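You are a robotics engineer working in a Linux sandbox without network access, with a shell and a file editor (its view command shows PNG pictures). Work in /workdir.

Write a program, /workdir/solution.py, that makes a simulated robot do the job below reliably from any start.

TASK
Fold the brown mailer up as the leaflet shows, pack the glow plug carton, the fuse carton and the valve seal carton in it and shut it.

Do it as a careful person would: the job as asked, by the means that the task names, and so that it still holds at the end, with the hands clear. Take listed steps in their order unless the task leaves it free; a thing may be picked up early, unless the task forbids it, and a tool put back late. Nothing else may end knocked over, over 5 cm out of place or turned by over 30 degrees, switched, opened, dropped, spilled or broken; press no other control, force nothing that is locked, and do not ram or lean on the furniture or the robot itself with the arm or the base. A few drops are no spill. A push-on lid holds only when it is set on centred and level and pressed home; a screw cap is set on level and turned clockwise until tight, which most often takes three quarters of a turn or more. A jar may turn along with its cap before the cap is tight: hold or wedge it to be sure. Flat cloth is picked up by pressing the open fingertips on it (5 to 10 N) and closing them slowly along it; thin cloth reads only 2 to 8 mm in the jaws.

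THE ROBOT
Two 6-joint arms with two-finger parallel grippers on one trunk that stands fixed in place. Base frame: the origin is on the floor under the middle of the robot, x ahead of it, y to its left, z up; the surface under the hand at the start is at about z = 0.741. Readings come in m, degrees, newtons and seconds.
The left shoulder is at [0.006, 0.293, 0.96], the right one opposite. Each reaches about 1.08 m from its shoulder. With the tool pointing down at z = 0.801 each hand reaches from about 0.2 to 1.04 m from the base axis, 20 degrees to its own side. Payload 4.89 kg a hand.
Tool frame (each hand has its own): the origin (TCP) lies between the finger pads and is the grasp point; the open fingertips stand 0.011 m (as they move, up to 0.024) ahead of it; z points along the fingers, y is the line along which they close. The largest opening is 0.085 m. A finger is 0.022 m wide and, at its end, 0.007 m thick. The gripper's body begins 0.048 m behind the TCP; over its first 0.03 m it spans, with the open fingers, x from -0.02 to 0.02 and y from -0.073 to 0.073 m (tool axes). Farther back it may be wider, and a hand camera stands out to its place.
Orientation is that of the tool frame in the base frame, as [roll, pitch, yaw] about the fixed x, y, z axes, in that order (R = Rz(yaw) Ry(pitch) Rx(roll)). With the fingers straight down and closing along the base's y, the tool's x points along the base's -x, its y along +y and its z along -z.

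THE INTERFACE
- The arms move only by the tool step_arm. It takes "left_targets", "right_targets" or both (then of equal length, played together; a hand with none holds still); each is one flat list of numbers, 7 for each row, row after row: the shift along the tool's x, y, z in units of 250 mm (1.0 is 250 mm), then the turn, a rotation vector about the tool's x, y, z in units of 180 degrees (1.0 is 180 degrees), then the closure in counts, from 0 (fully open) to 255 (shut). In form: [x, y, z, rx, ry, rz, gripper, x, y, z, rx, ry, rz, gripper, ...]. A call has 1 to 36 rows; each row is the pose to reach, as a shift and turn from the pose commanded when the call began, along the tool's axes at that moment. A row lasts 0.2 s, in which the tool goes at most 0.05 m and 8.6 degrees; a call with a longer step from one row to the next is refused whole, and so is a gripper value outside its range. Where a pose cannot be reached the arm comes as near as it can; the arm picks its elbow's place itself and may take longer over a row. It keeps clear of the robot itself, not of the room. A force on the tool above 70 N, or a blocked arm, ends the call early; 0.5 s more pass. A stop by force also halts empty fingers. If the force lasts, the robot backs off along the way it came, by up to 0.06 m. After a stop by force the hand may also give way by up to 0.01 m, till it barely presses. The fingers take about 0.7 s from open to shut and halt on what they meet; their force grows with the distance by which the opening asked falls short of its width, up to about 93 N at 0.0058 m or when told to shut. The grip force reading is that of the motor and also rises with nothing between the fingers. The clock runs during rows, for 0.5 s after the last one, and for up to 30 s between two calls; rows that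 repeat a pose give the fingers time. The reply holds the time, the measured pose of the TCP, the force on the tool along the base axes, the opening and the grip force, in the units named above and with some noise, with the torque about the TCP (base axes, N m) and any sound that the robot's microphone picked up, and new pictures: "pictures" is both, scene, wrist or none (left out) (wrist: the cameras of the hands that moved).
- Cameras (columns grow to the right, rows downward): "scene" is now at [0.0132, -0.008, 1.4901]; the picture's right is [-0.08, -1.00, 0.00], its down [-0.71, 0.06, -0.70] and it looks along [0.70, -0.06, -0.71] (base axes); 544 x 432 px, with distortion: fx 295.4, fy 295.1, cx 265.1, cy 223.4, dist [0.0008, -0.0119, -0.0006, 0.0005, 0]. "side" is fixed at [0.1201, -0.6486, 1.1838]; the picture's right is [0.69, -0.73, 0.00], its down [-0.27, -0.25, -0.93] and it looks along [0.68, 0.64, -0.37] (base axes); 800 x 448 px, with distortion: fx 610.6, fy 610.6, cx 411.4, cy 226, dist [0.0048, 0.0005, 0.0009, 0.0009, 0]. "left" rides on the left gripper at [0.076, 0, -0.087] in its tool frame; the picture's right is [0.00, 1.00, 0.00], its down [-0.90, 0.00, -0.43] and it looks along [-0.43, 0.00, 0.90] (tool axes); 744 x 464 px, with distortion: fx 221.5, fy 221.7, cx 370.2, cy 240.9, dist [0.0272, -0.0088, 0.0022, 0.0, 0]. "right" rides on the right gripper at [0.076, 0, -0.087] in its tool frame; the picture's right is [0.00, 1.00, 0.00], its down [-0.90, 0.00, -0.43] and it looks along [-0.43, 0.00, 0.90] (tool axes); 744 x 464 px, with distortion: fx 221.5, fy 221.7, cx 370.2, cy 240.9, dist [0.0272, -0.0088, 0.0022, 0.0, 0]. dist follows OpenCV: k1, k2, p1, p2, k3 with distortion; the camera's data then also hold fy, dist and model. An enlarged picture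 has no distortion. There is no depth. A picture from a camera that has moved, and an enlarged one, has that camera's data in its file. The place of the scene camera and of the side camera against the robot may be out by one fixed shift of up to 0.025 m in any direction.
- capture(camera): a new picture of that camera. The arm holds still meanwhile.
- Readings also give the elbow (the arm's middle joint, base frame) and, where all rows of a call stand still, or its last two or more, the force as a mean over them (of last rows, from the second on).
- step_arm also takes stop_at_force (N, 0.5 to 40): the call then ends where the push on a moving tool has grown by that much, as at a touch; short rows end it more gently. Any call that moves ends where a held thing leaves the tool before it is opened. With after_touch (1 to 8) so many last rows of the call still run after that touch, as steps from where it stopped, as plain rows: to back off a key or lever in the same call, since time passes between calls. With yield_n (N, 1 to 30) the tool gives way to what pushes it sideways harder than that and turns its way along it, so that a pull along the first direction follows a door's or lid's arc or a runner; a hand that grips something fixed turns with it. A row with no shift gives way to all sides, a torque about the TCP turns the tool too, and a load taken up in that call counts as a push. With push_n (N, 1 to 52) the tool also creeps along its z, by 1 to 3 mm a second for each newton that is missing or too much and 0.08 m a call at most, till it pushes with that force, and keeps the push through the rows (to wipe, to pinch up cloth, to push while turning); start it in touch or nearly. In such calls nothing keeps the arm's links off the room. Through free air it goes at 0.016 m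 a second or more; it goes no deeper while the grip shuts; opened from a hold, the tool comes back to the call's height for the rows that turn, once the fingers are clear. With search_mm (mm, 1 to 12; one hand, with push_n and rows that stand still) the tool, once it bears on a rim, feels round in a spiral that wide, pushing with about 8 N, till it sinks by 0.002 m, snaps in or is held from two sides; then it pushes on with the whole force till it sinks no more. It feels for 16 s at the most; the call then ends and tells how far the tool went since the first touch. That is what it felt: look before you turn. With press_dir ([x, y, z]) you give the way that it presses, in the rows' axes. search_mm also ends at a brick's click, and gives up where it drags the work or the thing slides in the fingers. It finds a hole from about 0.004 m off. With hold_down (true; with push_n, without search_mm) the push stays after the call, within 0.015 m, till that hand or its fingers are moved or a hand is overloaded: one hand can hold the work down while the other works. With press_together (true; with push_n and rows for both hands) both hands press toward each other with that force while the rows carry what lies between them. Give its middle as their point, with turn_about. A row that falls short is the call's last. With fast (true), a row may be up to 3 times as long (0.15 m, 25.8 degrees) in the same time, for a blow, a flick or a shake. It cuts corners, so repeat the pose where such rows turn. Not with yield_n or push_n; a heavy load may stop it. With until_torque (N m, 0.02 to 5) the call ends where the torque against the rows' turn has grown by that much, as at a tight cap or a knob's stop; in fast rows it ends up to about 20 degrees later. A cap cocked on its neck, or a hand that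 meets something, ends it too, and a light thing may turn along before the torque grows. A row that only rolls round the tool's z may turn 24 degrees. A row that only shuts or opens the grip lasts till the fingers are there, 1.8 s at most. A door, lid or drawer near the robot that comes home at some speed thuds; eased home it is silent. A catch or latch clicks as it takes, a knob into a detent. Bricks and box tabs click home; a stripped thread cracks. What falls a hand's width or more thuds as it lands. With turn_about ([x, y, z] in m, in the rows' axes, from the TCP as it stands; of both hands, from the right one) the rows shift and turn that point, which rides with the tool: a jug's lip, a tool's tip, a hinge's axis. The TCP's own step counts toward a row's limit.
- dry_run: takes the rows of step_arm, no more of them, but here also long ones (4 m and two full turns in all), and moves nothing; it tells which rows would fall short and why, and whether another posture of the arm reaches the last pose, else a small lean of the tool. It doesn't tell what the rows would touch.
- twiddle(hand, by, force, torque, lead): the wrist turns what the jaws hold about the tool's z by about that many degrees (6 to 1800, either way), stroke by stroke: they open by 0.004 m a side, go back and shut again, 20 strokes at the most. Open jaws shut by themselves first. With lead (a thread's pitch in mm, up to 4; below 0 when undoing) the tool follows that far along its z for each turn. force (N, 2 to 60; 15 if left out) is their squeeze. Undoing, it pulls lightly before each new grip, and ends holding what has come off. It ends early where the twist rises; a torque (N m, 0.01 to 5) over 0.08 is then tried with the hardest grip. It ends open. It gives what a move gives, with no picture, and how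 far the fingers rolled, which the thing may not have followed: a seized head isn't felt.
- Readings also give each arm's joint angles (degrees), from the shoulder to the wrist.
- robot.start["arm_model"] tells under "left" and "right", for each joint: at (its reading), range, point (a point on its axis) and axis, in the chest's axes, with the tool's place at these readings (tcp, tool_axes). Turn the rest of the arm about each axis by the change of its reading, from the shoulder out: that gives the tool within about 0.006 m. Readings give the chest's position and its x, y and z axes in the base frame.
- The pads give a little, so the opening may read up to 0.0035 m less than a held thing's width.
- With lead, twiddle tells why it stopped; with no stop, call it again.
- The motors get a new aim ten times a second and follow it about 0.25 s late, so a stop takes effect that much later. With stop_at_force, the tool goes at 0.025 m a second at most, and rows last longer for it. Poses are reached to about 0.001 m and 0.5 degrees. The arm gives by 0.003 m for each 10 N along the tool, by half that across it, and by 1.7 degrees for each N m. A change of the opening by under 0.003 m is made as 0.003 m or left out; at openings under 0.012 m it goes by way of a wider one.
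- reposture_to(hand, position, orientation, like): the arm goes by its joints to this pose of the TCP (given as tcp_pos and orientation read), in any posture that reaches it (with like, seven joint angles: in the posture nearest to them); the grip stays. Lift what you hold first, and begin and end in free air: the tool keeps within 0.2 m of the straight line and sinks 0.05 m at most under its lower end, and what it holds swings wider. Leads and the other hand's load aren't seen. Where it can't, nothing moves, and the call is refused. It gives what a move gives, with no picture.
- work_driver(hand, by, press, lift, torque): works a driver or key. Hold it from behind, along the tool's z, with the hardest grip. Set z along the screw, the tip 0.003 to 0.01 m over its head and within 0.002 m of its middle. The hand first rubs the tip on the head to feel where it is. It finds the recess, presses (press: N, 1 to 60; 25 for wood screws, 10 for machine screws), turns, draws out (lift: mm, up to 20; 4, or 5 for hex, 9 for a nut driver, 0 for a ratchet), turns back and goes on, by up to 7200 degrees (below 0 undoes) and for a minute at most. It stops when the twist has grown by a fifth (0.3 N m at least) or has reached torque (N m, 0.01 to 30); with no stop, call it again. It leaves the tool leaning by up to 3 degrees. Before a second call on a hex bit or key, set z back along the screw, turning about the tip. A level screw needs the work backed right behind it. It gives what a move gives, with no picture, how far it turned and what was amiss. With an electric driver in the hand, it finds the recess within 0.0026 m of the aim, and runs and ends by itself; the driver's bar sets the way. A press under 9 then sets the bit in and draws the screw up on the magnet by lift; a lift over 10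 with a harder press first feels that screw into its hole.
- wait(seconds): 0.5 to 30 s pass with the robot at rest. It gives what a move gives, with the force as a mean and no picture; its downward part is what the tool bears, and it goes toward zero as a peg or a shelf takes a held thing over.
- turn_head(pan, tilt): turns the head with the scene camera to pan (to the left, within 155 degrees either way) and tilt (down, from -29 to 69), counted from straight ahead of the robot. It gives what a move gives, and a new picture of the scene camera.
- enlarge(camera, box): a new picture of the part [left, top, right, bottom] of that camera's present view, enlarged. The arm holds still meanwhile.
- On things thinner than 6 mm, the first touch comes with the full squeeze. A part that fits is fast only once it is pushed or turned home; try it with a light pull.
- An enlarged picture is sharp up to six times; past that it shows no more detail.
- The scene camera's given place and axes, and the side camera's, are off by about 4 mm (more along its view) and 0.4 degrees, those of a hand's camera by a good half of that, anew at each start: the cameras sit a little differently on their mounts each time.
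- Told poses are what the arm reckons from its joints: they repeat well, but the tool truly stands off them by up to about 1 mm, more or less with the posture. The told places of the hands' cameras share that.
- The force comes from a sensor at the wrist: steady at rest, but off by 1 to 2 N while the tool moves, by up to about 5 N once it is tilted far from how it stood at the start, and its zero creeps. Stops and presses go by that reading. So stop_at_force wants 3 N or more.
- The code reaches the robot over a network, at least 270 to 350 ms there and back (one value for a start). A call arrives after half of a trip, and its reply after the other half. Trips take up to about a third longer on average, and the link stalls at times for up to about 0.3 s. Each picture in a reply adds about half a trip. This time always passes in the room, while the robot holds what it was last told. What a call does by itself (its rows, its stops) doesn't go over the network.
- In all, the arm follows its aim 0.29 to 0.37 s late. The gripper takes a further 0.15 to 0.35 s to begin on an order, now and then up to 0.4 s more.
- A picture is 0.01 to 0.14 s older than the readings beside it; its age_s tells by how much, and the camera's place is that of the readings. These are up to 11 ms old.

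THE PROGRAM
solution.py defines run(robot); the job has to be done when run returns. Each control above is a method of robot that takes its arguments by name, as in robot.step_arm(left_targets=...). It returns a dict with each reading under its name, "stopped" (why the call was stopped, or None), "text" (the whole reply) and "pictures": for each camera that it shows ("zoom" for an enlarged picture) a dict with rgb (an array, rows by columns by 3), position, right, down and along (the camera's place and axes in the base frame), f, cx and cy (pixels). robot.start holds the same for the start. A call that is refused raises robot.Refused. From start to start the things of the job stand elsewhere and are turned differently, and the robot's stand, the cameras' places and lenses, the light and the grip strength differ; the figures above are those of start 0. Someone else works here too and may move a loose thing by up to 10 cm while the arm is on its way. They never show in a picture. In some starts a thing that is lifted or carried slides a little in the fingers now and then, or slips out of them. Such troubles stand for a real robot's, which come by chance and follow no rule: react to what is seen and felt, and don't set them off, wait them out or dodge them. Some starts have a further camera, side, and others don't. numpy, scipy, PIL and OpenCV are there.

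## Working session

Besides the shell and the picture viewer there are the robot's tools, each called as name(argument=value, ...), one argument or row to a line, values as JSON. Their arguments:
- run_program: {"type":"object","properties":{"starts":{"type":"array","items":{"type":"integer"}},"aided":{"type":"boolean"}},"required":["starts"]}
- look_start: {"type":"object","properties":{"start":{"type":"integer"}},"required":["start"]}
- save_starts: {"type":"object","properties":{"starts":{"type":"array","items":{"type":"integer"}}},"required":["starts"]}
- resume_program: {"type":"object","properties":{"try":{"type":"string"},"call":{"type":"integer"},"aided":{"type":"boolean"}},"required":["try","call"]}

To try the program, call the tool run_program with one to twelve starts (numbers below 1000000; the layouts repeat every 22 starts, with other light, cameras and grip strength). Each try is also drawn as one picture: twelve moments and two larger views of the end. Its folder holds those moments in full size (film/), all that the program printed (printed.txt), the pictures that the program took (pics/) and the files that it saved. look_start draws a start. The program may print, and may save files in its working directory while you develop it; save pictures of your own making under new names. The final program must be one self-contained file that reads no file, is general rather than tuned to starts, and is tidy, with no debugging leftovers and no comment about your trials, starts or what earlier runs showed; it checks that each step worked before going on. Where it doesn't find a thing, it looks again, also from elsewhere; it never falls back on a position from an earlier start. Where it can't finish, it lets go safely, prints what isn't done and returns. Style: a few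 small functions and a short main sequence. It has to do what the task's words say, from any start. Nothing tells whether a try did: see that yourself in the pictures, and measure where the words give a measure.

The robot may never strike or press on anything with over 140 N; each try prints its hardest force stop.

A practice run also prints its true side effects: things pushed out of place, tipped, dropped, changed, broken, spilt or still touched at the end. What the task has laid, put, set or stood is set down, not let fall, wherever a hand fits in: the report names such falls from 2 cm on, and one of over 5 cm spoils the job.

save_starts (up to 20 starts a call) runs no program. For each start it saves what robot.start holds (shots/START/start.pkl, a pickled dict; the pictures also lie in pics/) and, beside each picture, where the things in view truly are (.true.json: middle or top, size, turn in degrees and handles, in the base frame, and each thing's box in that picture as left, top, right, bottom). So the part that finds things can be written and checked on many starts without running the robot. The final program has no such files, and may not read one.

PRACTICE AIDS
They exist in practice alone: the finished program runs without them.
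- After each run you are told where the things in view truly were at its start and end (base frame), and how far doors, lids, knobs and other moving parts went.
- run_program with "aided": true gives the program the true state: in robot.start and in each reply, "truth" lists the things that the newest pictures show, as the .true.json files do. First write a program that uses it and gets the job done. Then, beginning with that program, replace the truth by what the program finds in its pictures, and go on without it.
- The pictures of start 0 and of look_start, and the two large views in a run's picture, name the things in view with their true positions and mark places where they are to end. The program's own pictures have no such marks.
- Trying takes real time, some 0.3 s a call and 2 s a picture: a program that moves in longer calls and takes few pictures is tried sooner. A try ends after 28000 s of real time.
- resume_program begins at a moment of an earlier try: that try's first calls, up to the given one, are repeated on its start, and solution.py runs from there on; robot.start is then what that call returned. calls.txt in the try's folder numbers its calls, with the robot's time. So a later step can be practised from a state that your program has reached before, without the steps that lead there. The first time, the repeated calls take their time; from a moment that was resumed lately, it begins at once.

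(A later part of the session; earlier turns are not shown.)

```bash
cd /workdir; wc src/*; cat src/1core.py; cat src/2vision.py
```

```text
  252  1209 10121 src/1core.py
  226  1324 11735 src/2vision.py
  594  3242 25126 src/3steps.py
   34   139  1286 src/4main.py
  107   561  6565 src/9dev.py
 1213  6475 54833 total
"""Fold the brown mailer, pack the three cartons in it and shut it.

Lengths are in millimetres, angles in degrees and forces in newtons. A thing's own axes are
u (to the right), v (away from the robot, toward the mailer's lid) and z (up from the table).
"""
import copy
import re

import cv2
import numpy as np
from scipy.ndimage import maximum_filter1d
from scipy.spatial.distance import cdist
from scipy.spatial.transform import Rotation

HANDS = ("left", "right")
SIDE = {"left": -1, "right": 1}
OTHER = {"left": "right", "right": "left"}
UP = (0, 0, 1)
ARM_BASE = {"left": (60, 420), "right": (60, -420)}
WRIST_REACH = 880


class Unfinished(Exception):
    """A part of the job could not be done."""


# ---------------------------------------------------------------- geometry

def vec(*values):
    return np.array(values, float)


def unit(vectors):
    return vectors / (np.linalg.norm(vectors, axis=-1, keepdims=True) + 1e-9)


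def sin(angle):
    return np.sin(np.radians(angle))


def cos(angle):
    return np.cos(np.radians(angle))


def wrap(angle, period=360):
    return (angle + period / 2) % period - period / 2


def turn(axis, angle):
    return cv2.Rodrigues(np.radians(angle) * vec(*axis))[0]


def aim(lean=0, toward=-90, camera=-90, side=1):
    """Attitude of a tool whose wrist leans toward one azimuth, its camera at another; side=-1 mirrors it."""
    if side < 0:
        toward, camera = 180 - toward, 180 - camera
    return turn((-sin(toward), cos(toward), 0), lean) @ turn(UP, camera) @ np.diag([1.0, -1, -1])


def tip_reach(opening):
    """How far the fingertips stand ahead of the TCP."""
    return np.sqrt(56.7 ** 2 - (opening / 2 - 6.4) ** 2) - 32.3


def tip_radius(attitude, direction=UP):
    """How far a fingertip's corner stands out from its middle in a direction."""
    return np.abs(vec(*direction) @ attitude) @ (11, 6.5, 0)


def spare_reach(hand, pose):
    wrist = pose[0] - 242 * pose[1][:, 2]
    return WRIST_REACH - np.linalg.norm(wrist[:2] - ARM_BASE[hand])


def subdivide(pose, way, step):
    """Poses along a way, each within one row of the one before."""
    path = []
    for goal in way:
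        shift, spin = goal[0] - pose[0], Rotation.from_matrix(pose[1].T @ goal[1]).as_rotvec(degrees=True)
        count = int(np.ceil(max(1, np.linalg.norm(shift) / step, np.linalg.norm(spin) / 8.01)))
        for k in np.arange(1, count + 1) / count:
            path.append((pose[0] + k * shift, pose[1] @ turn(spin, k), pose[2] + k * (goal[2] - pose[2])))
        pose = goal
    return path


# ---------------------------------------------------------------- arms

class Arms:
    """Moves the hands through poses (TCP, attitude, opening) given in the base frame."""

    def __init__(self, robot):
        self.robot, self.reading, self.clicks = robot, robot.start, 0
        self.goal = {hand: (*self.measured(hand), np.clip(self.opening(hand), 0, 85)) for hand in HANDS}
        self.unloaded = dict.fromkeys(HANDS, 0)

    def measured(self, hand):
        attitude = Rotation.from_euler("xyz", self.reading[hand + "_orientation"], degrees=True)
        return 1000 * vec(*self.reading[hand + "_tcp_pos"]), attitude.as_matrix()

    def opening(self, hand):
        return 1000 * self.reading[hand + "_gripper_width"]

    def squeeze(self, hand):
        return self.reading[hand + "_grasp_force"]

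    def tare(self, hand):
        self.unloaded[hand] = self.reading[hand + "_ft_force"][2]

    def load(self, hand):
        return self.reading[hand + "_ft_force"][2] - self.unloaded[hand]

    def sync(self, hand):
        self.goal[hand] = (*self.measured(hand), self.goal[hand][2])

    def send(self, batch, **options):
        for hand, path in batch.items():
            origin, axes, _ = self.goal[hand]
            rows = [(*(place - origin) @ axes / 250, *Rotation.from_matrix(axes.T @ attitude).as_rotvec() / np.pi,
                     round(255 - 3 * opening)) for place, attitude, opening in path]
            options[hand + "_targets"] = np.ravel(rows).tolist()
        self.reading = self.robot.step_arm(**options)
        self.clicks += self.reading["text"].count("click")
        row = re.search(r"row (\d+)", self.reading["stopped"] or "")
        done = int(row.group(1)) if row else len(path)
        self.goal.update({hand: path[done - 1] for hand, path in batch.items()})
        return done

    def move(self, ways, step=45, **options):
        """Play the hands' ways together; tells whether a touch (stop_at_force) ended them."""
        paths = {hand: subdivide(self.goal[hand], way, step) for hand, way in ways.items()}
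        while any(paths.values()):
            paths = {hand: subdivide(self.goal[hand], path, 48) for hand, path in paths.items() if path}
            count = min(36, max(map(len, paths.values())))
            done = self.send({hand: (path + path[-1:] * count)[:count] for hand, path in paths.items()}, **options)
            paths = {hand: path[done:] for hand, path in paths.items()}
            stopped = self.reading["stopped"]
            for hand in HANDS:
                if stopped:
                    paths[hand] = [self.goal[hand]] + paths.get(hand, [])
                if stopped or f"{hand} hand out of reach" in self.reading["text"]:
                    self.sync(hand)
            if stopped and "left the tool" not in stopped:
                if "stop_at_force" in options:
                    return True
                raise Unfinished("a hand met something in its way")
        return False

    def jaws(self, hand, opening):
        self.move({hand: [(*self.goal[hand][:2], opening)]})

    def bear(self, force, *hands):
        """Sink or rise until the hands press down with this force."""
        for _ in range(4):
            excess = {hand: self.load(hand) - force for hand in hands}
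            ways = {hand: [(self.goal[hand][0] + (0, 0, np.clip(0.3 * extra, -4, 6)), *self.goal[hand][1:])]
                    for hand, extra in excess.items() if abs(extra) > 1 + 0.15 * force}
            self.move(ways, step=2)


class Frame:
    """A thing's place on the table. Its poses are (fingertips, attitude, opening) in its own axes."""

    def __init__(self, arms, origin, yaw, scale=1):
        self.arms, self.origin, self.yaw, self.scale = arms, vec(*origin), yaw, scale

    def at(self, points):
        return self.origin + self.scale * np.asarray(points) @ turn(UP, -self.yaw)

    def local(self, points):
        return (points - self.origin) @ turn(UP, self.yaw) / self.scale

    def pose(self, tip, attitude, opening=0):
        attitude = turn(UP, self.yaw) @ attitude
        return self.at(tip) - attitude[:, 2] * tip_reach(opening), attitude, opening

    def tip(self, hand):
        place, attitude, opening = self.arms.goal[hand]
        return self.local(place + attitude[:, 2] * tip_reach(opening)), turn(UP, -self.yaw) @ attitude, opening

    def move(self, ways, **options):
        return self.arms.move({hand: [self.pose(*pose) for pose in way] for hand, way in ways.items()}, **options)

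    def go(self, hand, *way, **options):
        return self.move({hand: way}, **options)

    def sweep(self, hand, path, start, end, rows, **options):
        """Follow the poses that a function gives from one value to another."""
        self.go(hand, *map(path, np.linspace(start, end, rows + 1)[1:]), **options)

    def shift(self, hand, by, **options):
        return self.go(hand, offset(self.tip(hand), *by), **options)


def offset(pose, *by):
    return (pose[0] + vec(*by), *pose[1:])


# ---------------------------------------------------------------- the blank

def strip(u0, u1, v0, v1):
    return [(u0, v0), (u1, v0), (u1, v1), (u0, v1)]


def die_cut():
    """The panels as name: (parent, a point on the crease, the crease's axis, convex outline)."""
    panels = {
        "floor": (None, (0, 0), (0, 0), strip(-98.3, 98.3, -56.5, 56.5)),
        "front wall": ("floor", (0, -56.5), (-1, 0), strip(-95, 95, -125.2, -56.5)),
        "back wall": ("floor", (0, 56.5), (1, 0), strip(-95, 95, 56.5, 125.2)),
        "lid": ("back wall", (0, 125.2), (1, 0), strip(-88, 88, 125.2, 235.2)),
        "tuck flap": ("lid", (0, 235.2), (1, 0), [(-83, 235.2), (83, 235.2), (83, 280), (77, 291), (63, 297),
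                                                  (-63, 297), (-77, 291), (-83, 280)]),
    }
    ear = vec((94.9, 60), (149, 60), (149, 108.5), (124, 123), (94.9, 124.5))
    wing = [(87.2, 127), (112, 136), (135, 152), (149, 172), (149, 206), (87.2, 226)]
    for hand, side in SIDE.items():
        for name, parent, outline in (("front ear", "front wall", ear * (1, -1)), ("back ear", "back wall", ear),
                                      ("outer wall", "floor", strip(98.3, 167.3, -58.5, 58.5)),
                                      ("wall top", hand + " outer wall", strip(167.3, 174, -54, 54)),
                                      ("inner wall", hand + " wall top", strip(174, 242, -52, 52)),
                                      ("lid wing", "lid", wing)):
            panels[f"{hand} {name}"] = (parent, (side * outline[0][0], 0), (0, -side), vec(*outline) * (side, 1))
    return panels


PANELS = die_cut()
CARD = 3
CORNERS = {name: np.insert(vec(*outline), 2, CARD / 2, axis=1) for name, (*_, outline) in PANELS.items()}


def placed(name, folds):
    """Rotation and shift that take a panel from the flat blank to where these folds put it."""
    parent, point, axis, _ = PANELS[name]
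    if parent is None:
        return np.eye(3), np.zeros(3)
    rotation, shift = placed(parent, folds)
    point, fold = vec(*point, CARD / 2), turn((*axis, 0), folds.get(name, 0))
    return rotation @ fold, shift + rotation @ (point - fold @ point)


def on_panel(name, points, folds):
    rotation, shift = placed(name, folds)
    return np.asarray(points) @ rotation.T + shift


def behind(name, spot, folds, attitude, gap=0):
    """Pose of shut fingertips against a spot on a panel's outer face."""
    normal = placed(name, folds)[0][:, 2]
    return on_panel(name, (*spot, -gap - tip_radius(attitude, normal)), folds), attitude


# ---------------------------------------------------------------- seeing

def grid(*axes):
    return np.stack(np.meshgrid(*axes, indexing="ij"), axis=-1).astype(float)


def span(reach, step):
    return step * np.arange(-(reach // step), reach // step + 1)


def sample(image, pixels):
    """An image's values at pixels; NaN outside it."""
    spots = np.float32(pixels).reshape(len(pixels), -1, 2)
    values = cv2.remap(image, spots, None, cv2.INTER_LINEAR, borderValue=(np.nan,) * 4)
    return values.reshape(pixels.shape[:-1] + image.shape[2:])


class Camera:
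    """A camera with its colour cast and the error of its mount (shift and turn in its own axes)."""

    def __init__(self, arms, name):
        self.arms, self.name, self.cast, self.error, self.last = arms, name, np.ones(3), np.zeros(6), None

    def view(self):
        self.last = View(self, self.arms.robot.capture(camera=self.name)["pictures"][self.name])
        return self.last

    def close_up(self, points):
        """An enlarged view of points, for a camera that has not moved since its last view."""
        pixels, size = self.last.project(points), self.last.rgb.shape[1::-1]
        corners = np.clip([pixels.min(axis=0) - 10, pixels.max(axis=0) + 10], 0, size)
        reply = self.arms.robot.enlarge(camera=self.name, box=corners.astype(int).ravel().tolist())
        return View(self, reply["pictures"]["zoom"])

    def unknowns(self):
        spreads = (12, 12, 12, 0.4, 0.4, 0.4) if self.name == "scene" else (2, 2, 2.5, 0.25, 0.25, 0.25)
        return [(self.error, k, spread) for k, spread in enumerate(spreads)]


class View:
    def __init__(self, camera, picture):
        self.camera, self.rgb = camera, np.float32(picture["rgb"])
        self.position = 1000 * vec(*picture["position"])
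        self.axes = np.column_stack([picture[axis] for axis in ("right", "down", "along")])
        self.focal, self.centre = vec(picture["f"], picture.get("fy", picture["f"])), vec(picture["cx"], picture["cy"])
        self.distortion = picture.get("dist", np.zeros(5))

    def eye(self):
        return self.position + self.axes @ self.camera.error[:3]

    def project(self, points):
        rays = (points - self.eye()) @ (self.axes @ turn(self.camera.error[3:], 1))
        flat = rays[..., :2] / np.maximum(rays[..., 2:], 1)
        k1, k2, p1, p2, k3 = self.distortion
        r2 = np.minimum(flat[..., :1] ** 2 + flat[..., 1:] ** 2, 4.5)
        stretch = 1 + r2 * (k1 + r2 * (k2 + r2 * k3)) + 2 * (flat @ (p2, p1))[..., None]
        return (flat * stretch + r2 * (p2, p1)) * self.focal + self.centre

    def colours(self):
        return cv2.GaussianBlur(self.rgb, (0, 0), 0.7) / np.float32(self.camera.cast)

    def hsv(self):
        return cv2.split(cv2.cvtColor(self.colours(), cv2.COLOR_RGB2HSV))


def edges_of(faces):
    """Start and end of every edge of some convex faces, and the normal of its face."""
    counts = list(map(len, faces))
    starts, ends = np.vstack(faces), np.vstack([part for face in faces for part in (face[1:], face[:1])])
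    first = np.cumsum([0] + counts[:-1])
    normals = unit(np.cross(ends[first] - starts[first], ends[first + 1] - starts[first + 1]))
    return starts, ends, np.repeat(normals, counts, axis=0), first


class Sight:
    """The short pieces of a thing's edges that one view shows, and what the picture holds across them."""

    def __init__(self, thing, view):
        self.thing, self.view, self.colours, self.mask = thing, view, view.colours(), thing.mask(view)

    def pick(self, edges):
        starts, ends, normals, first = edges
        eye, lengths = self.view.eye(), np.linalg.norm(ends - starts, axis=1)
        counts = np.round(lengths / self.thing.piece).astype(int)
        edge = np.repeat(np.arange(len(starts)), counts)
        share = ((np.arange(len(edge)) - (np.cumsum(counts) - counts)[edge] + 0.5) / counts[edge])[:, None]
        along = unit(ends - starts)[edge]
        outward = np.cross(along, normals[edge])
        rays = starts[edge] + share * (ends - starts)[edge] + 5 * outward - eye
        sides = rays @ np.cross(starts - eye, ends - eye).T
        meets = np.minimum.reduceat(sides, first, axis=1) * np.maximum.reduceat(sides, first, axis=1) > 0
        planes = np.sum((starts - eye) * normals, axis=1)[first]
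        hidden = (meets & ((rays @ normals[first].T - planes) * np.sign(planes) > -1.5)).any(axis=1)
        shown = ~hidden & np.isfinite(sample(self.mask, self.view.project(eye + rays)))
        self.edge, self.share, self.free = edge[shown], share[shown], ~meets.any(axis=1)[shown]
        facing = -np.sum(unit(rays) * normals[edge], axis=1, keepdims=True)[shown]
        self.lift = self.thing.thickness / 2 * np.clip(3 * facing, -1, 1)
        points = self.points(edges)
        self.pixels = self.view.project(points)
        self.along = self.view.project(points + along[shown]) - self.pixels
        normal = unit(self.along[:, ::-1] * (1, -1))
        sideways = unit(np.cross(along, rays))[shown]
        sideways *= np.where(np.sum(sideways * outward[shown], axis=1, keepdims=True) < 0, -1, 1)
        self.across = normal * np.sum(normal * (self.view.project(points + sideways) - self.pixels), axis=1)[:, None]
        self.grain = 1 / np.linalg.norm(self.across, axis=1)
        return shown.any()

    def points(self, edges):
        starts, ends, normals = (part[self.edge] for part in edges[:3])
        return starts + self.share * (ends - starts) + self.lift * normals

    def shifts(self, edges):
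        """How far outward the pieces seem to move, in millimetres, if the edges lie like this."""
        return np.sum((self.view.project(self.points(edges)) - self.pixels) * self.across, axis=1) * self.grain ** 2

    def strength(self, offsets):
        """How much the picture looks like each piece's edge at offsets outward from it, from 0 to 1."""
        def profile(image, pixels):
            steps = (offsets + pixels * np.maximum(self.grain, 0.6)[:, None])[..., None, None]
            spread = np.linspace(-0.4, 0.4, 5)[:, None] * self.thing.piece * self.along[:, None, None]
            return sample(image, self.pixels[:, None, None] + steps * self.across[:, None, None] + spread).mean(axis=2)
        inner, outer = profile(self.colours, -1), profile(self.colours, 1)
        change = np.linalg.norm((inner - outer) @ vec((0.33, 1.5, 0), (0.33, 0, 1), (0.33, -1.5, -1)), axis=-1)
        light = (profile(self.colours, -3) + profile(self.colours, 3)).mean(axis=-1) + 30
        contrast = change ** 2 / (change ** 2 + (0.08 * light) ** 2)
        ending = np.clip(profile(self.mask, -3) - profile(self.mask, 3), -0.3, 0.7)
        return np.nan_to_num(contrast * (0.3 + ending * self.free[:, None])), np.nan_to_num(change)


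class Thing(Frame):
    """Something on the table that is found by laying the edges of its faces over pictures."""

    def visible(self, sights):
        edges = edges_of(self.faces())
        return [sight for sight in sights if sight.pick(edges)]

    def agreement(self, sights):
        """For each visible piece of edge, how well the pictures bear it out."""
        offsets = span(4, 1)
        return np.concatenate([[0]] + [(sight.strength(offsets)[0] * np.exp(-offsets ** 2 / 18)).max(axis=1)
                                       for sight in self.visible(sights)])

    def score(self, sights):
        return np.sum(self.agreement(sights) - 0.15)

    def search(self, sights, reach, swing, step):
        """Move to the place on a coarse grid where the outline fits best."""
        shifts = grid(span(reach, step), span(reach, step), [0]).reshape(-1, 1, 3)
        best = -np.inf, self.origin, self.yaw
        for self.yaw in self.yaw + span(swing, 5):
            votes = -np.linalg.norm(shifts[:, 0], axis=1) / reach
            for sight in self.visible(sights):
                some = np.flatnonzero(sight.free)[::2]
                if len(some):
                    pixels = sight.view.project(sight.points(edges_of(self.faces()))[some] + shifts)
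                    inner, outer = (sample(sight.mask, pixels + way * step * sight.across[some]) for way in (-1, 1))
                    votes += np.nansum(inner - outer, axis=1)
            best = max(best, (votes.max(), self.origin + shifts[votes.argmax(), 0], self.yaw), key=lambda x: x[0])
        _, self.origin, self.yaw = best

    def fit(self, sights, unknowns=(), blurs=(6, 2.5, 1.5)):
        """Adjust the place, and unknowns given as (holder, key, spread), till the edges lie on the pictures' edges."""
        unknowns = [(self.origin, 0, 15), (self.origin, 1, 15), (vars(self), "yaw", 8), *unknowns]
        total = np.zeros(len(unknowns))
        for widest in blurs:
            seen, offsets = self.visible(sights), span(2.5 * widest + 1, 0.5)
            if not seen:
                return
            strength, change = map(np.vstack, zip(*[sight.strength(offsets) for sight in seen]))
            peaks = strength * (change >= maximum_filter1d(change, 5, mode="constant", cval=np.inf)) + 1e-9
            noise = 1 + (0.4 * np.concatenate([sight.grain for sight in seen])) ** 2
            slopes = []
            for holder, key, spread in unknowns:
                holder[key] += spread / 100
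                edges = edges_of(self.faces())
                slopes.append(100 * np.concatenate([sight.shifts(edges) for sight in seen]))
                holder[key] -= spread / 100
            slopes, step = np.array(slopes), np.zeros(len(unknowns))
            for blur in np.geomspace(widest, 0.5, 15):
                near = peaks * np.exp(-(offsets - (step @ slopes)[:, None]) ** 2 / (2 * (noise + blur ** 2))[:, None])
                targets = near ** 2 @ offsets / (np.sum(near ** 2, axis=1) + 1e-30)
                weighted = slopes * 0.3 * near.max(axis=1) / (noise + blur ** 2)
                step = np.linalg.solve(weighted @ slopes.T + np.eye(len(step)), weighted @ targets - total)
            total += step
            for (holder, key, spread), amount in zip(unknowns, step):
                holder[key] += spread * amount


class Mailer(Thing):
    piece, thickness = 16, CARD

    def __init__(self, arms, origin):
        super().__init__(arms, origin, -90)
        self.folds, self.loose = dict.fromkeys(PANELS, 0.0), set()

    def faces(self):
        return [self.at(on_panel(name, CORNERS[name], self.folds)) for name in PANELS]

    def mask(self, view):
        red, _, blue = cv2.split(view.colours())
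        return np.clip(7 * (red - blue) / (red + 30) - 0.3, 0, 1)

    def scan(self, sights, name):
        """Try a crease at all its angles."""
        expected, scores = self.folds[name], {}
        for angle in range(-8, 112, 4):
            self.folds[name] = angle
            scores[angle] = self.score(sights) - min(abs(angle - expected) / 15, 1.5)
        self.folds[name] = max(scores, key=scores.get)

    def follow(self, views, *creases):
        sights, options = [Sight(self, view) for view in views], []
        before = self.origin.copy(), self.yaw, dict(self.folds)
        for reach in (0, 110):
            self.origin, self.yaw, self.folds = copy.deepcopy(before)
            if reach:
                self.search(sights, reach, 20, 8)
            self.fit(sights, [(self.folds, name, 8 if name in creases else 4) for name in self.loose])
            options.append((self.score(sights) - reach / 50, self.origin, self.yaw, self.folds))
        _, self.origin, self.yaw, self.folds = max(options, key=lambda option: option[0])
        for name in creases:
            self.scan(sights, name)
        self.fit(sights, [(self.folds, name, 4) for name in self.loose], blurs=(3, 1.5))
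        return self.agreement(sights).mean()
```

```bash
cd /workdir; cat old/stub/2stub.py; cat src/4main.py; cat src/9dev.py; cat off.py; cat tmp/v3.py; cat mk.sh; cat shotlib.py
```

```text
CARTONS = {"valve seal": (140, -1), "fuse": (355, 1), "glow plug": (50, 0)}
OUTLINE = np.array([(*p,0) for *_,o in PANELS.values() for a,b in zip(o,np.roll(o,-1,0)) for p in np.linspace(a,b,int(np.linalg.norm(np.subtract(a,b))/15)+2)])
def project(c,P):
    d=P/1000-c['position']; return np.stack([d@c['right'],d@c['down']],-1)/(d@c['along'])[:,None]*c['f']+(c['cx'],c['cy'])
def close_up(robot,P):
    c=SCENE(robot); q=project(c,P); H,W=c['rgb'].shape[:2]
    lo,hi=np.maximum(q.min(0)-10,0),np.minimum(q.max(0)+10,(W,H))
    return robot.enlarge(camera='scene',box=[int(x) for x in (*lo,*hi)])
class Carton(Frame):
    def __init__(s,arms,name): s.arms=arms; s.name=name; s.scale=1; s.yaw=-90
    def footprint(s): return s.at(np.array([(u,v,0) for u in (-.5,0,.5) for v in (-.5,-.25,0,.25,.5)])*s.size)
    def look(s,hand):
        true_carton(s,shots('carton',[s.arms.robot.capture(camera=hand)],s)); return True
class Mailer(Frame):
    def corners(s): return s.at(np.vstack([on_panel(n,np.c_[p[3],np.zeros(len(p[3]))],s.folds) for n,p in PANELS.items()]))
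    def look(s,*free):
        R=s.arms.robot; P=s.corners()
        if free: P=np.vstack([P,s.at([(u,v,z) for u in(-160,160) for v,z in((-90,0),(120,250))])])
        true_box(s,shots('box',[close_up(R,P)]+[R.capture(camera=h) for h in HANDS],s,free),free)
    def contains(s,c): return (np.abs(s.local(c.origin)[:2])<(80,50)).all()
    def look_for_cartons(s):
        T=shots('overview',overview(s.arms),s); true_box(s,T)
        for c in s.cartons: true_carton(c,T)
def overview(arms):
    F=Frame(arms,(560,0,1070),-90)
    F.move({h:[((SIDE[h]*200,0,0),aim(22),85)]*3 for h in HANDS})
    return [arms.robot.capture(camera=h) for h in ('scene',)+HANDS]
def survey(arms):
    box=Mailer(arms,(0,0,0),0); box.folds=dict.fromkeys(PANELS,0); box.cartons=[Carton(arms,n) for n in CARTONS]
    rs=overview(arms); T=shots('overview',rs,box); true_box(box,T); z=box.origin[2]=T['brown mailer']['foot_top_z'][0]*1000
    feel_table(box); log('table felt %.1f true %.1f'%(box.origin[2],z)); box.look()
    F=Frame(arms,(min(box.origin[0],800),*box.origin[1:]),-90)
    F.move({h:[((SIDE[h]*150,0,200),aim(15,0,0,SIDE[h]),85)]*3 for h in HANDS})
    shots('calib',[arms.robot.capture(camera=h) for h in HANDS],box)
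    box.look_for_cartons()
    x=np.arange(480,780.); y=np.arange(-400,401,8.); best=(0,)
    for k in np.arange(-0.2,0.2,0.004):
        P=np.stack(np.broadcast_arrays(x[:,None]+k*y,y,box.origin[2]),-1); g=[]
        for r,h in zip(rs[1:],HANDS):
            c=r['pictures'][h]; q=project_old(c,P).astype(np.float32)
            g.append(cv2.remap(np.log(c['rgb'].astype(np.float32)+8),q[...,0],q[...,1],cv2.INTER_LINEAR,borderValue=(np.nan,)*3).mean(-1))
        g=np.concatenate(g,1); step=np.nan_to_num(np.clip(g[4:]-g[:-4],-0.6,0.6)).mean(1); i=step.argmax(); best=max(best,(step[i],x[i+2],k))
    _,x0,k=best; y=np.clip(box.origin[1],-50,50); log('edge',best)
    table=Frame(arms,(x0+k*y,y,box.origin[2]),-90-np.degrees(np.arctan(k)))
    table.spots=table.at([(u+y-box.origin[1],v,0) for u in range(-480,481,20) for v in range(80,240,20)])
    return box,table
def project_old(cam,P):
    d=np.asarray(P,float)/1000-cam['position']; z=np.maximum(d@cam['along'],1e-3)
    x,y=d@cam['right']/z,d@cam['down']/z
    k=cam.get('dist')
    if k is not None:
        r2=np.minimum(x*x+y*y,4.5); s=1+k[0]*r2+k[1]*r2**2+k[4]*r2**3
        x,y=x*s+2*k[2]*x*y+k[3]*(r2+2*x*x), y*s+k[2]*(r2+2*y*y)+2*k[3]*x*y
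    return np.clip(np.stack([cam['f']*x+cam['cx'],cam.get('fy',cam['f'])*y+cam['cy']],-1),-9999,9999)


# ---------------------------------------------------------------- the job

def feel_table(box):
    """Take the table's height from a touch on the blank."""
    hand = "left" if box.origin[1] > 0 else "right"
    spot = Frame(box.arms, box.origin, -90)
    spot.go(hand, ((0, 0, 150), aim(15)), ((0, 0, 22), aim(15)), ((0, 0, 22), aim(15)))
    box.arms.tare(hand)
    if not spot.shift(hand, (0, 0, -40), step=2.5, stop_at_force=5):
        raise Unfinished("the table is not where it was seen")
    box.arms.bear(8, hand)
    place, attitude = box.arms.measured(hand)
    box.origin[2] = place[2] + attitude[2, 2] * tip_reach(0) - tip_radius(attitude) - CARD
    release(box, hand)


def raise_walls(box, table):
    until(lambda: box.folds["back wall"] > 64, lambda: fold_back_wall(box, table), "the back wall is not raised")
    until(lambda: box.folds["front wall"] > 63, lambda: fold_front_wall(box), "the front wall is not raised")


def run(robot):
    arms = Arms(robot)
    try:
        box, table = survey(arms)
        clear_way(box, table)
        raise_walls(box, table)
        prepare_sides(box, table)
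        close_sides(box)
        pack(box)
        fold_lid_flaps(box, table)
        shut(box)
    except Unfinished as trouble:
        print("Not done:", trouble)


# ---------------------------------------------------------------- development only
import pickle, sys, time, traceback
np.set_printoptions(precision=1, suppress=True, linewidth=220)
DEV=dict(call=0,log=[],shots=[],scene=None)
def short(n): return ''.join(w[0] for w in n.split())
def log(*a):
    with open('log.txt','a') as f: print(*a,file=f)
def where():
    f=sys._getframe(1); out=[]
    while f and f.f_code.co_name not in('run','job'):
        if f.f_code.co_name not in('send','dev_send','move','go','shift','sweep','until','<lambda>','step','shots','jaws','look','dev_look'): out.append(f.f_code.co_name)
        f=f.f_back
    return '<'.join(out[:2])
def SCENE(robot):
    if DEV['scene'] is None: DEV['scene']=(robot.start.get('pictures') or {}).get('scene') or robot.capture(camera='scene')['pictures']['scene']
    return DEV['scene']
class Counted:
    def __init__(s,robot): s.r=robot; s.start=robot.start; s.Refused=robot.Refused
    def __getattr__(s,n):
        def f(**k):
            r=getattr(s.r,n)(**k); DEV['call']+=1; r['call']=DEV['call']; return r
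        return f
plain_send=Arms.send
def dev_send(s,batch,**o):
    n=plain_send(s,batch,**o); r=s.reading; B=DEV.get('box'); t=f"{DEV['call']} {r['clock']:.0f}s {where()}"
    for h in HANDS:
        F=vec(*r[h+'_ft_force'])
        if B is not None and (h in batch or np.abs(F).max()>7):
            p,R=s.measured(h); w=s.opening(h)
            t+=f" | {h[0]} {B.local(p+R[:,2]*tip_reach(w))} F{(F@turn(UP,B.yaw)).round().astype(int)}"+(f' w{w:.1f} g{s.squeeze(h):.0f}' if w>0.5 else '')
    odd=[l[:170] for l in r['text'].split('\n') if not l.startswith(('clock','left_','right_','chest','head','stops so')) and not any(k in l for k in('joints allow','as much as was asked'))]
    log(t,*(['!!']+odd if odd else [])); return n
Arms.send=dev_send
def shots(kind,replies,thing,free=()):
    T={t['name']:t for r in replies for t in r.get('truth') or []}
    if isinstance(thing,Mailer): DEV['box']=thing
    pics=[{**{k:v for k,v in c.items() if k!='rgb'},'name':n,'png':cv2.imencode('.png',c['rgb'])[1]} for r in replies for n,c in r['pictures'].items()]
    with open('shots.pkl','ab') as f:
        pickle.dump(dict(kind=kind,call=DEV['call'],where=where(),free=free,truth=T,pics=pics,reading={k:v for k,v in thing.arms.reading.items() if k not in('pictures','text','truth')},
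            prior={k:v for k,v in vars(thing).items() if k not in('arms','cartons')}),f)
    return T
def true_pose(T):
    m=T['brown mailer']; a=np.radians(m['yaw']); c=vec(*m['centre']); ang=[]
    for n,t in T.items():
        if 'outer wall' in n or ('wall top' in n and abs(t['centre'][2]-c[2])<0.01):
            d=vec(*t['pivot'])-c; b=np.arctan2(d[1],d[0])+(np.pi if 'left' in n else 0)
            ang.append((b-a+np.pi)%(2*np.pi)-np.pi)
    return c*1000,np.degrees(a+np.clip(np.mean(ang or [0]),-0.008,0.008))
def true_folds(T):
    now={n[13:]:t['now'] for n,t in T.items() if 'now' in t}
    if 'brown mailer' not in T: return now
    F=Frame(None,*true_pose(T))
    def piv(*ends): 
        p=[F.local(vec(*t['pivot'])*1000)[1:] for n,t in T.items() if n.endswith(ends) and 'pivot' in t]; return np.mean(p,0) if p else None
    for n,ends,sg in(('back wall',('back ear','mailer lid'),1),('front wall',('front ear',),-1)):
        p=piv(*ends)
        if n not in now and p is not None: now[n]=np.degrees(np.arctan2(p[1],sg*p[0]-56.5))
    p=piv('wing','tuck flap')
    if 'lid' not in now and p is not None and 'back wall' in now:
        b=now['back wall']; now['lid']=wrap(np.degrees(np.arctan2(p[1]-68.7*sin(b),p[0]-56.5-68.7*cos(b)))-b)
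    return now
def true_box(B,T,free=()):
    if 'brown mailer' not in T: log('   mailer not in truth'); c,yaw=B.origin,B.yaw
    else: c,yaw=true_pose(T)
    d=B.local(c); dy=wrap(yaw-B.yaw); B.origin=vec(*c[:2],B.origin[2]); B.yaw=yaw
    now=true_folds(T)
    for n in free:
        if n not in now: now[n]=90 if n=='lid' else next(v for k,v in (('back wall',73),('front wall',69),('ear',82),('outer',41),('inner',90),('tuck',57),('wing',84)) if k in n); log('   assumed',n)
    for h in HANDS:
        if h+' inner wall' in free and now.get(h+' wall top',80)>60:
            for n,a in ((' outer wall',90),(' wall top',80),(' front ear',89.5),(' back ear',89.5)): now.setdefault(h+n,a)
            if 'brown mailer '+h+' inner wall' not in T: now[h+' inner wall']=99
    if 'lid' in free and 'tuck flap' not in now and now['lid']>85: now['tuck flap']=90
    log(f"{DEV['call']}    LOOK {where()} moved {d} {dy:.1f}",*[f'{short(n)}={a:.0f}' for n,a in sorted(now.items()) if abs(a-B.folds[n])>1.5])
    B.folds.update(now)
def true_carton(C,T):
    t=T.get(C.name+' carton')
    if t is None: log('   no truth for',C.name); return
    L,W,H=vec(*t['size'])*1000; C.size=vec(W,L,H); o=vec(*t['centre'][:2],t['foot_top_z'][0])*1000; C.yaw+=wrap(t['yaw']-90-C.yaw,180)
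    if np.linalg.norm(o-getattr(C,'origin',0))>1.5: log('   carton',C.name,DEV['box'].local(o),round(C.yaw-DEV['box'].yaw),C.size,'tilt',t['tilt'])
    C.origin=o
STAGES='clear_way raise_walls prepare_sides close_sides pack fold_lid_flaps shut'.split()
RESUME=None
def staged(name):
    plain=globals()[name]
    def f(box,*rest):
        if rest: DEV['table']=rest[0]
        A=box.arms; keep=A.robot,A.reading; A.robot=None; A.reading={k:v for k,v in A.reading.items() if k not in('pictures','truth')}
        with open(f'state_{name}.pkl','wb') as out: pickle.dump((DEV['call'],box,DEV['table']),out)
        A.robot,A.reading=keep; log(DEV['call'],'==== STAGE',name); DEV['stage']=name
        return plain(box,*rest)
    globals()[name]=f
for _n in STAGES: staged(_n)
import types; _m=sys.modules['sol']=types.ModuleType('sol')
for _n,_c in list(globals().items()):
    if isinstance(_c,type) and _c.__module__==Counted.__module__ and _c is not Counted: _c.__module__='sol'; setattr(_m,_n,_c)
def resumed(robot):
    import base64
    DEV['call'],box,table=pickle.loads(base64.b64decode(RESUME[2])); box.arms.robot=robot; assert abs(robot.start.get('clock',0)-box.arms.reading['clock'])<8 or 'clock' not in robot.start; DEV.update(box=box,table=table)
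    for n in STAGES[STAGES.index(RESUME[0]):STAGES.index(RESUME[1])+1]: globals()[n](*(box,table)[:1 if n in('close_sides','pack','shut') else 2])
job=run
def run(robot):
    try: (resumed if RESUME else job)(Counted(robot))
    except Exception: print(traceback.format_exc()[-700:])
    B=DEV['box']; print(DEV.get('stage'),DEV['call'],*[f'{short(n)}={a:.0f}' for n,a in B.folds.items() if abs(a-90)>4 and n!='floor'])
# offline vision harness
import sys,time; sys.path.insert(0,'/workdir')
from shotlib import *
cv2.setNumThreads(1)
exec(open('/workdir/src/1core.py').read()+open('/workdir/src/2vision.py').read())
_d=open('/workdir/old/stub/9dev.py').read(); exec(_d[_d.index('def true_pose'):_d.index('def true_box')])
np.set_printoptions(precision=1,suppress=True,linewidth=200)
def short(n): return ''.join(w[0] for w in n.split())
def views(s,cams): return [View(cams['scene' if p['name']=='zoom' else p['name']],p) for p in pics(s)]
def draw(things,vs,path='/workdir/tmp/a.png',H=500,crop=True):
    ims=[]
    for v in vs:
        P=[]
        for t in things:
            g=Sight(t,v)
            if g.pick(edges_of(t.faces())): P.append((g.pixels,g.along*t.piece*.3,g.free))
        q=np.vstack([p[0] for p in P]) if P and crop else vec((0,0),v.rgb.shape[1::-1]); lo=np.maximum(q.min(0)-25,0).astype(int); hi=np.minimum(q.max(0)+25,v.rgb.shape[1::-1]).astype(int)
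        k=min(H/(hi[1]-lo[1]),1.3*H/(hi[0]-lo[0])); im=cv2.resize(v.rgb[lo[1]:hi[1],lo[0]:hi[0]].astype(np.uint8),None,fx=k,fy=k,interpolation=cv2.INTER_CUBIC)
        for p in P:
            for c,a,f in zip(*p): cv2.line(im,*[tuple(int(x) for x in ((c+w*a-lo+.5)*k-.5)*16) for w in(-1,1)],(0,255,255) if f else (255,0,255),1,cv2.LINE_AA,4)
        ims.append(cv2.copyMakeBorder(im,0,H+2-im.shape[0],0,0,0))
    im=np.hstack(ims)[...,::-1]
    if path: cv2.imwrite(path,im)
    return im
def err(box,T):
    if 'brown mailer' not in T: return vec(np.nan,np.nan,np.nan)
    c,y=true_pose(T); return vec(*(box.origin-c)[:2],wrap(box.yaw-y))
def calibrate(S):
    cams={n:Camera(None,n) for n in('scene',)+HANDS}; box=Mailer(None,(800,0,740)); ov=views(S[0],cams); T=S[0]['truth']
    for v in ov:
        c=sample(v.rgb,v.project(grid(np.arange(680,1050,8),np.arange(-450,450,8),[740]))).reshape(-1,3); c=c[c.mean(1)>45]; c/=c.mean(1,keepdims=True)
        v.camera.cast=np.median(c[c[:,0]-c[:,2]<np.percentile(c[:,0]-c[:,2],60)],0)
    t=time.time(); sights=[Sight(box,v) for v in ov]; box.search(sights[1:],360,180,12); e0=err(box,T); t1=time.time()-t
    box.fit(sights,[(box.origin,2,10),*cams['scene'].unknowns()],blurs=(10,6,2.5)); z=T['brown mailer']['foot_top_z'][0]*1000
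    msg=f"search {e0} {t1:.1f}s fit {err(box,T)} z{box.origin[2]-z:.1f} q{box.agreement(sights).mean():.2f}"
    box.origin[2]=S[1]['prior']['origin'][2]
    vs=views(S[1],cams)+views(S[2],cams)+views(S[3],cams); sights=[Sight(box,v) for v in vs]
    box.fit(sights,[(vars(box),'scale',0.02)]+[u for c in cams.values() for u in c.unknowns()],blurs=(8,4,2,1.5))
    msg+=f" | calib {err(box,T)} z{box.origin[2]-z:.1f} scale {box.scale:.4f} q{box.agreement(sights).mean():.2f} "+' '.join(str(c.error) for c in cams.values())
    return box,cams,vs,msg
RUNS='037_start0 040_start5 041_start17 044_start14 044_start16 044_start20 044_start21'.split()
from off import *
for r in RUNS:
    box,cams,vs,msg=calibrate(load_shots(r)); print(r[4:],msg)
draw([box],[vs[0],vs[1],vs[3]])
# mk.sh [RUN_startS FIRST_STAGE LAST_STAGE]
cd /workdir/src; cat 1core.py 2*.py 3steps.py 4main.py 9dev.py > ../solution.py
if [ -n "$1" ]; then echo "RESUME=('$2','${3:-shut}','$(base64 -w0 ../runs/$1/state_$2.pkl)')" >> ../solution.py; grep "STAGE $2" ../runs/$1/log.txt; fi
import pickle,glob,cv2,numpy as np
def load_shots(path):
    out=[]
    with open(path if path.endswith('.pkl') else f'/workdir/runs/{path}/shots.pkl','rb') as f:
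        while True:
            try: out.append(pickle.load(f))
            except EOFError: return out
def pics(s): return [{**c,'rgb':cv2.imdecode(c['png'],1)} for c in s['pics']]
```

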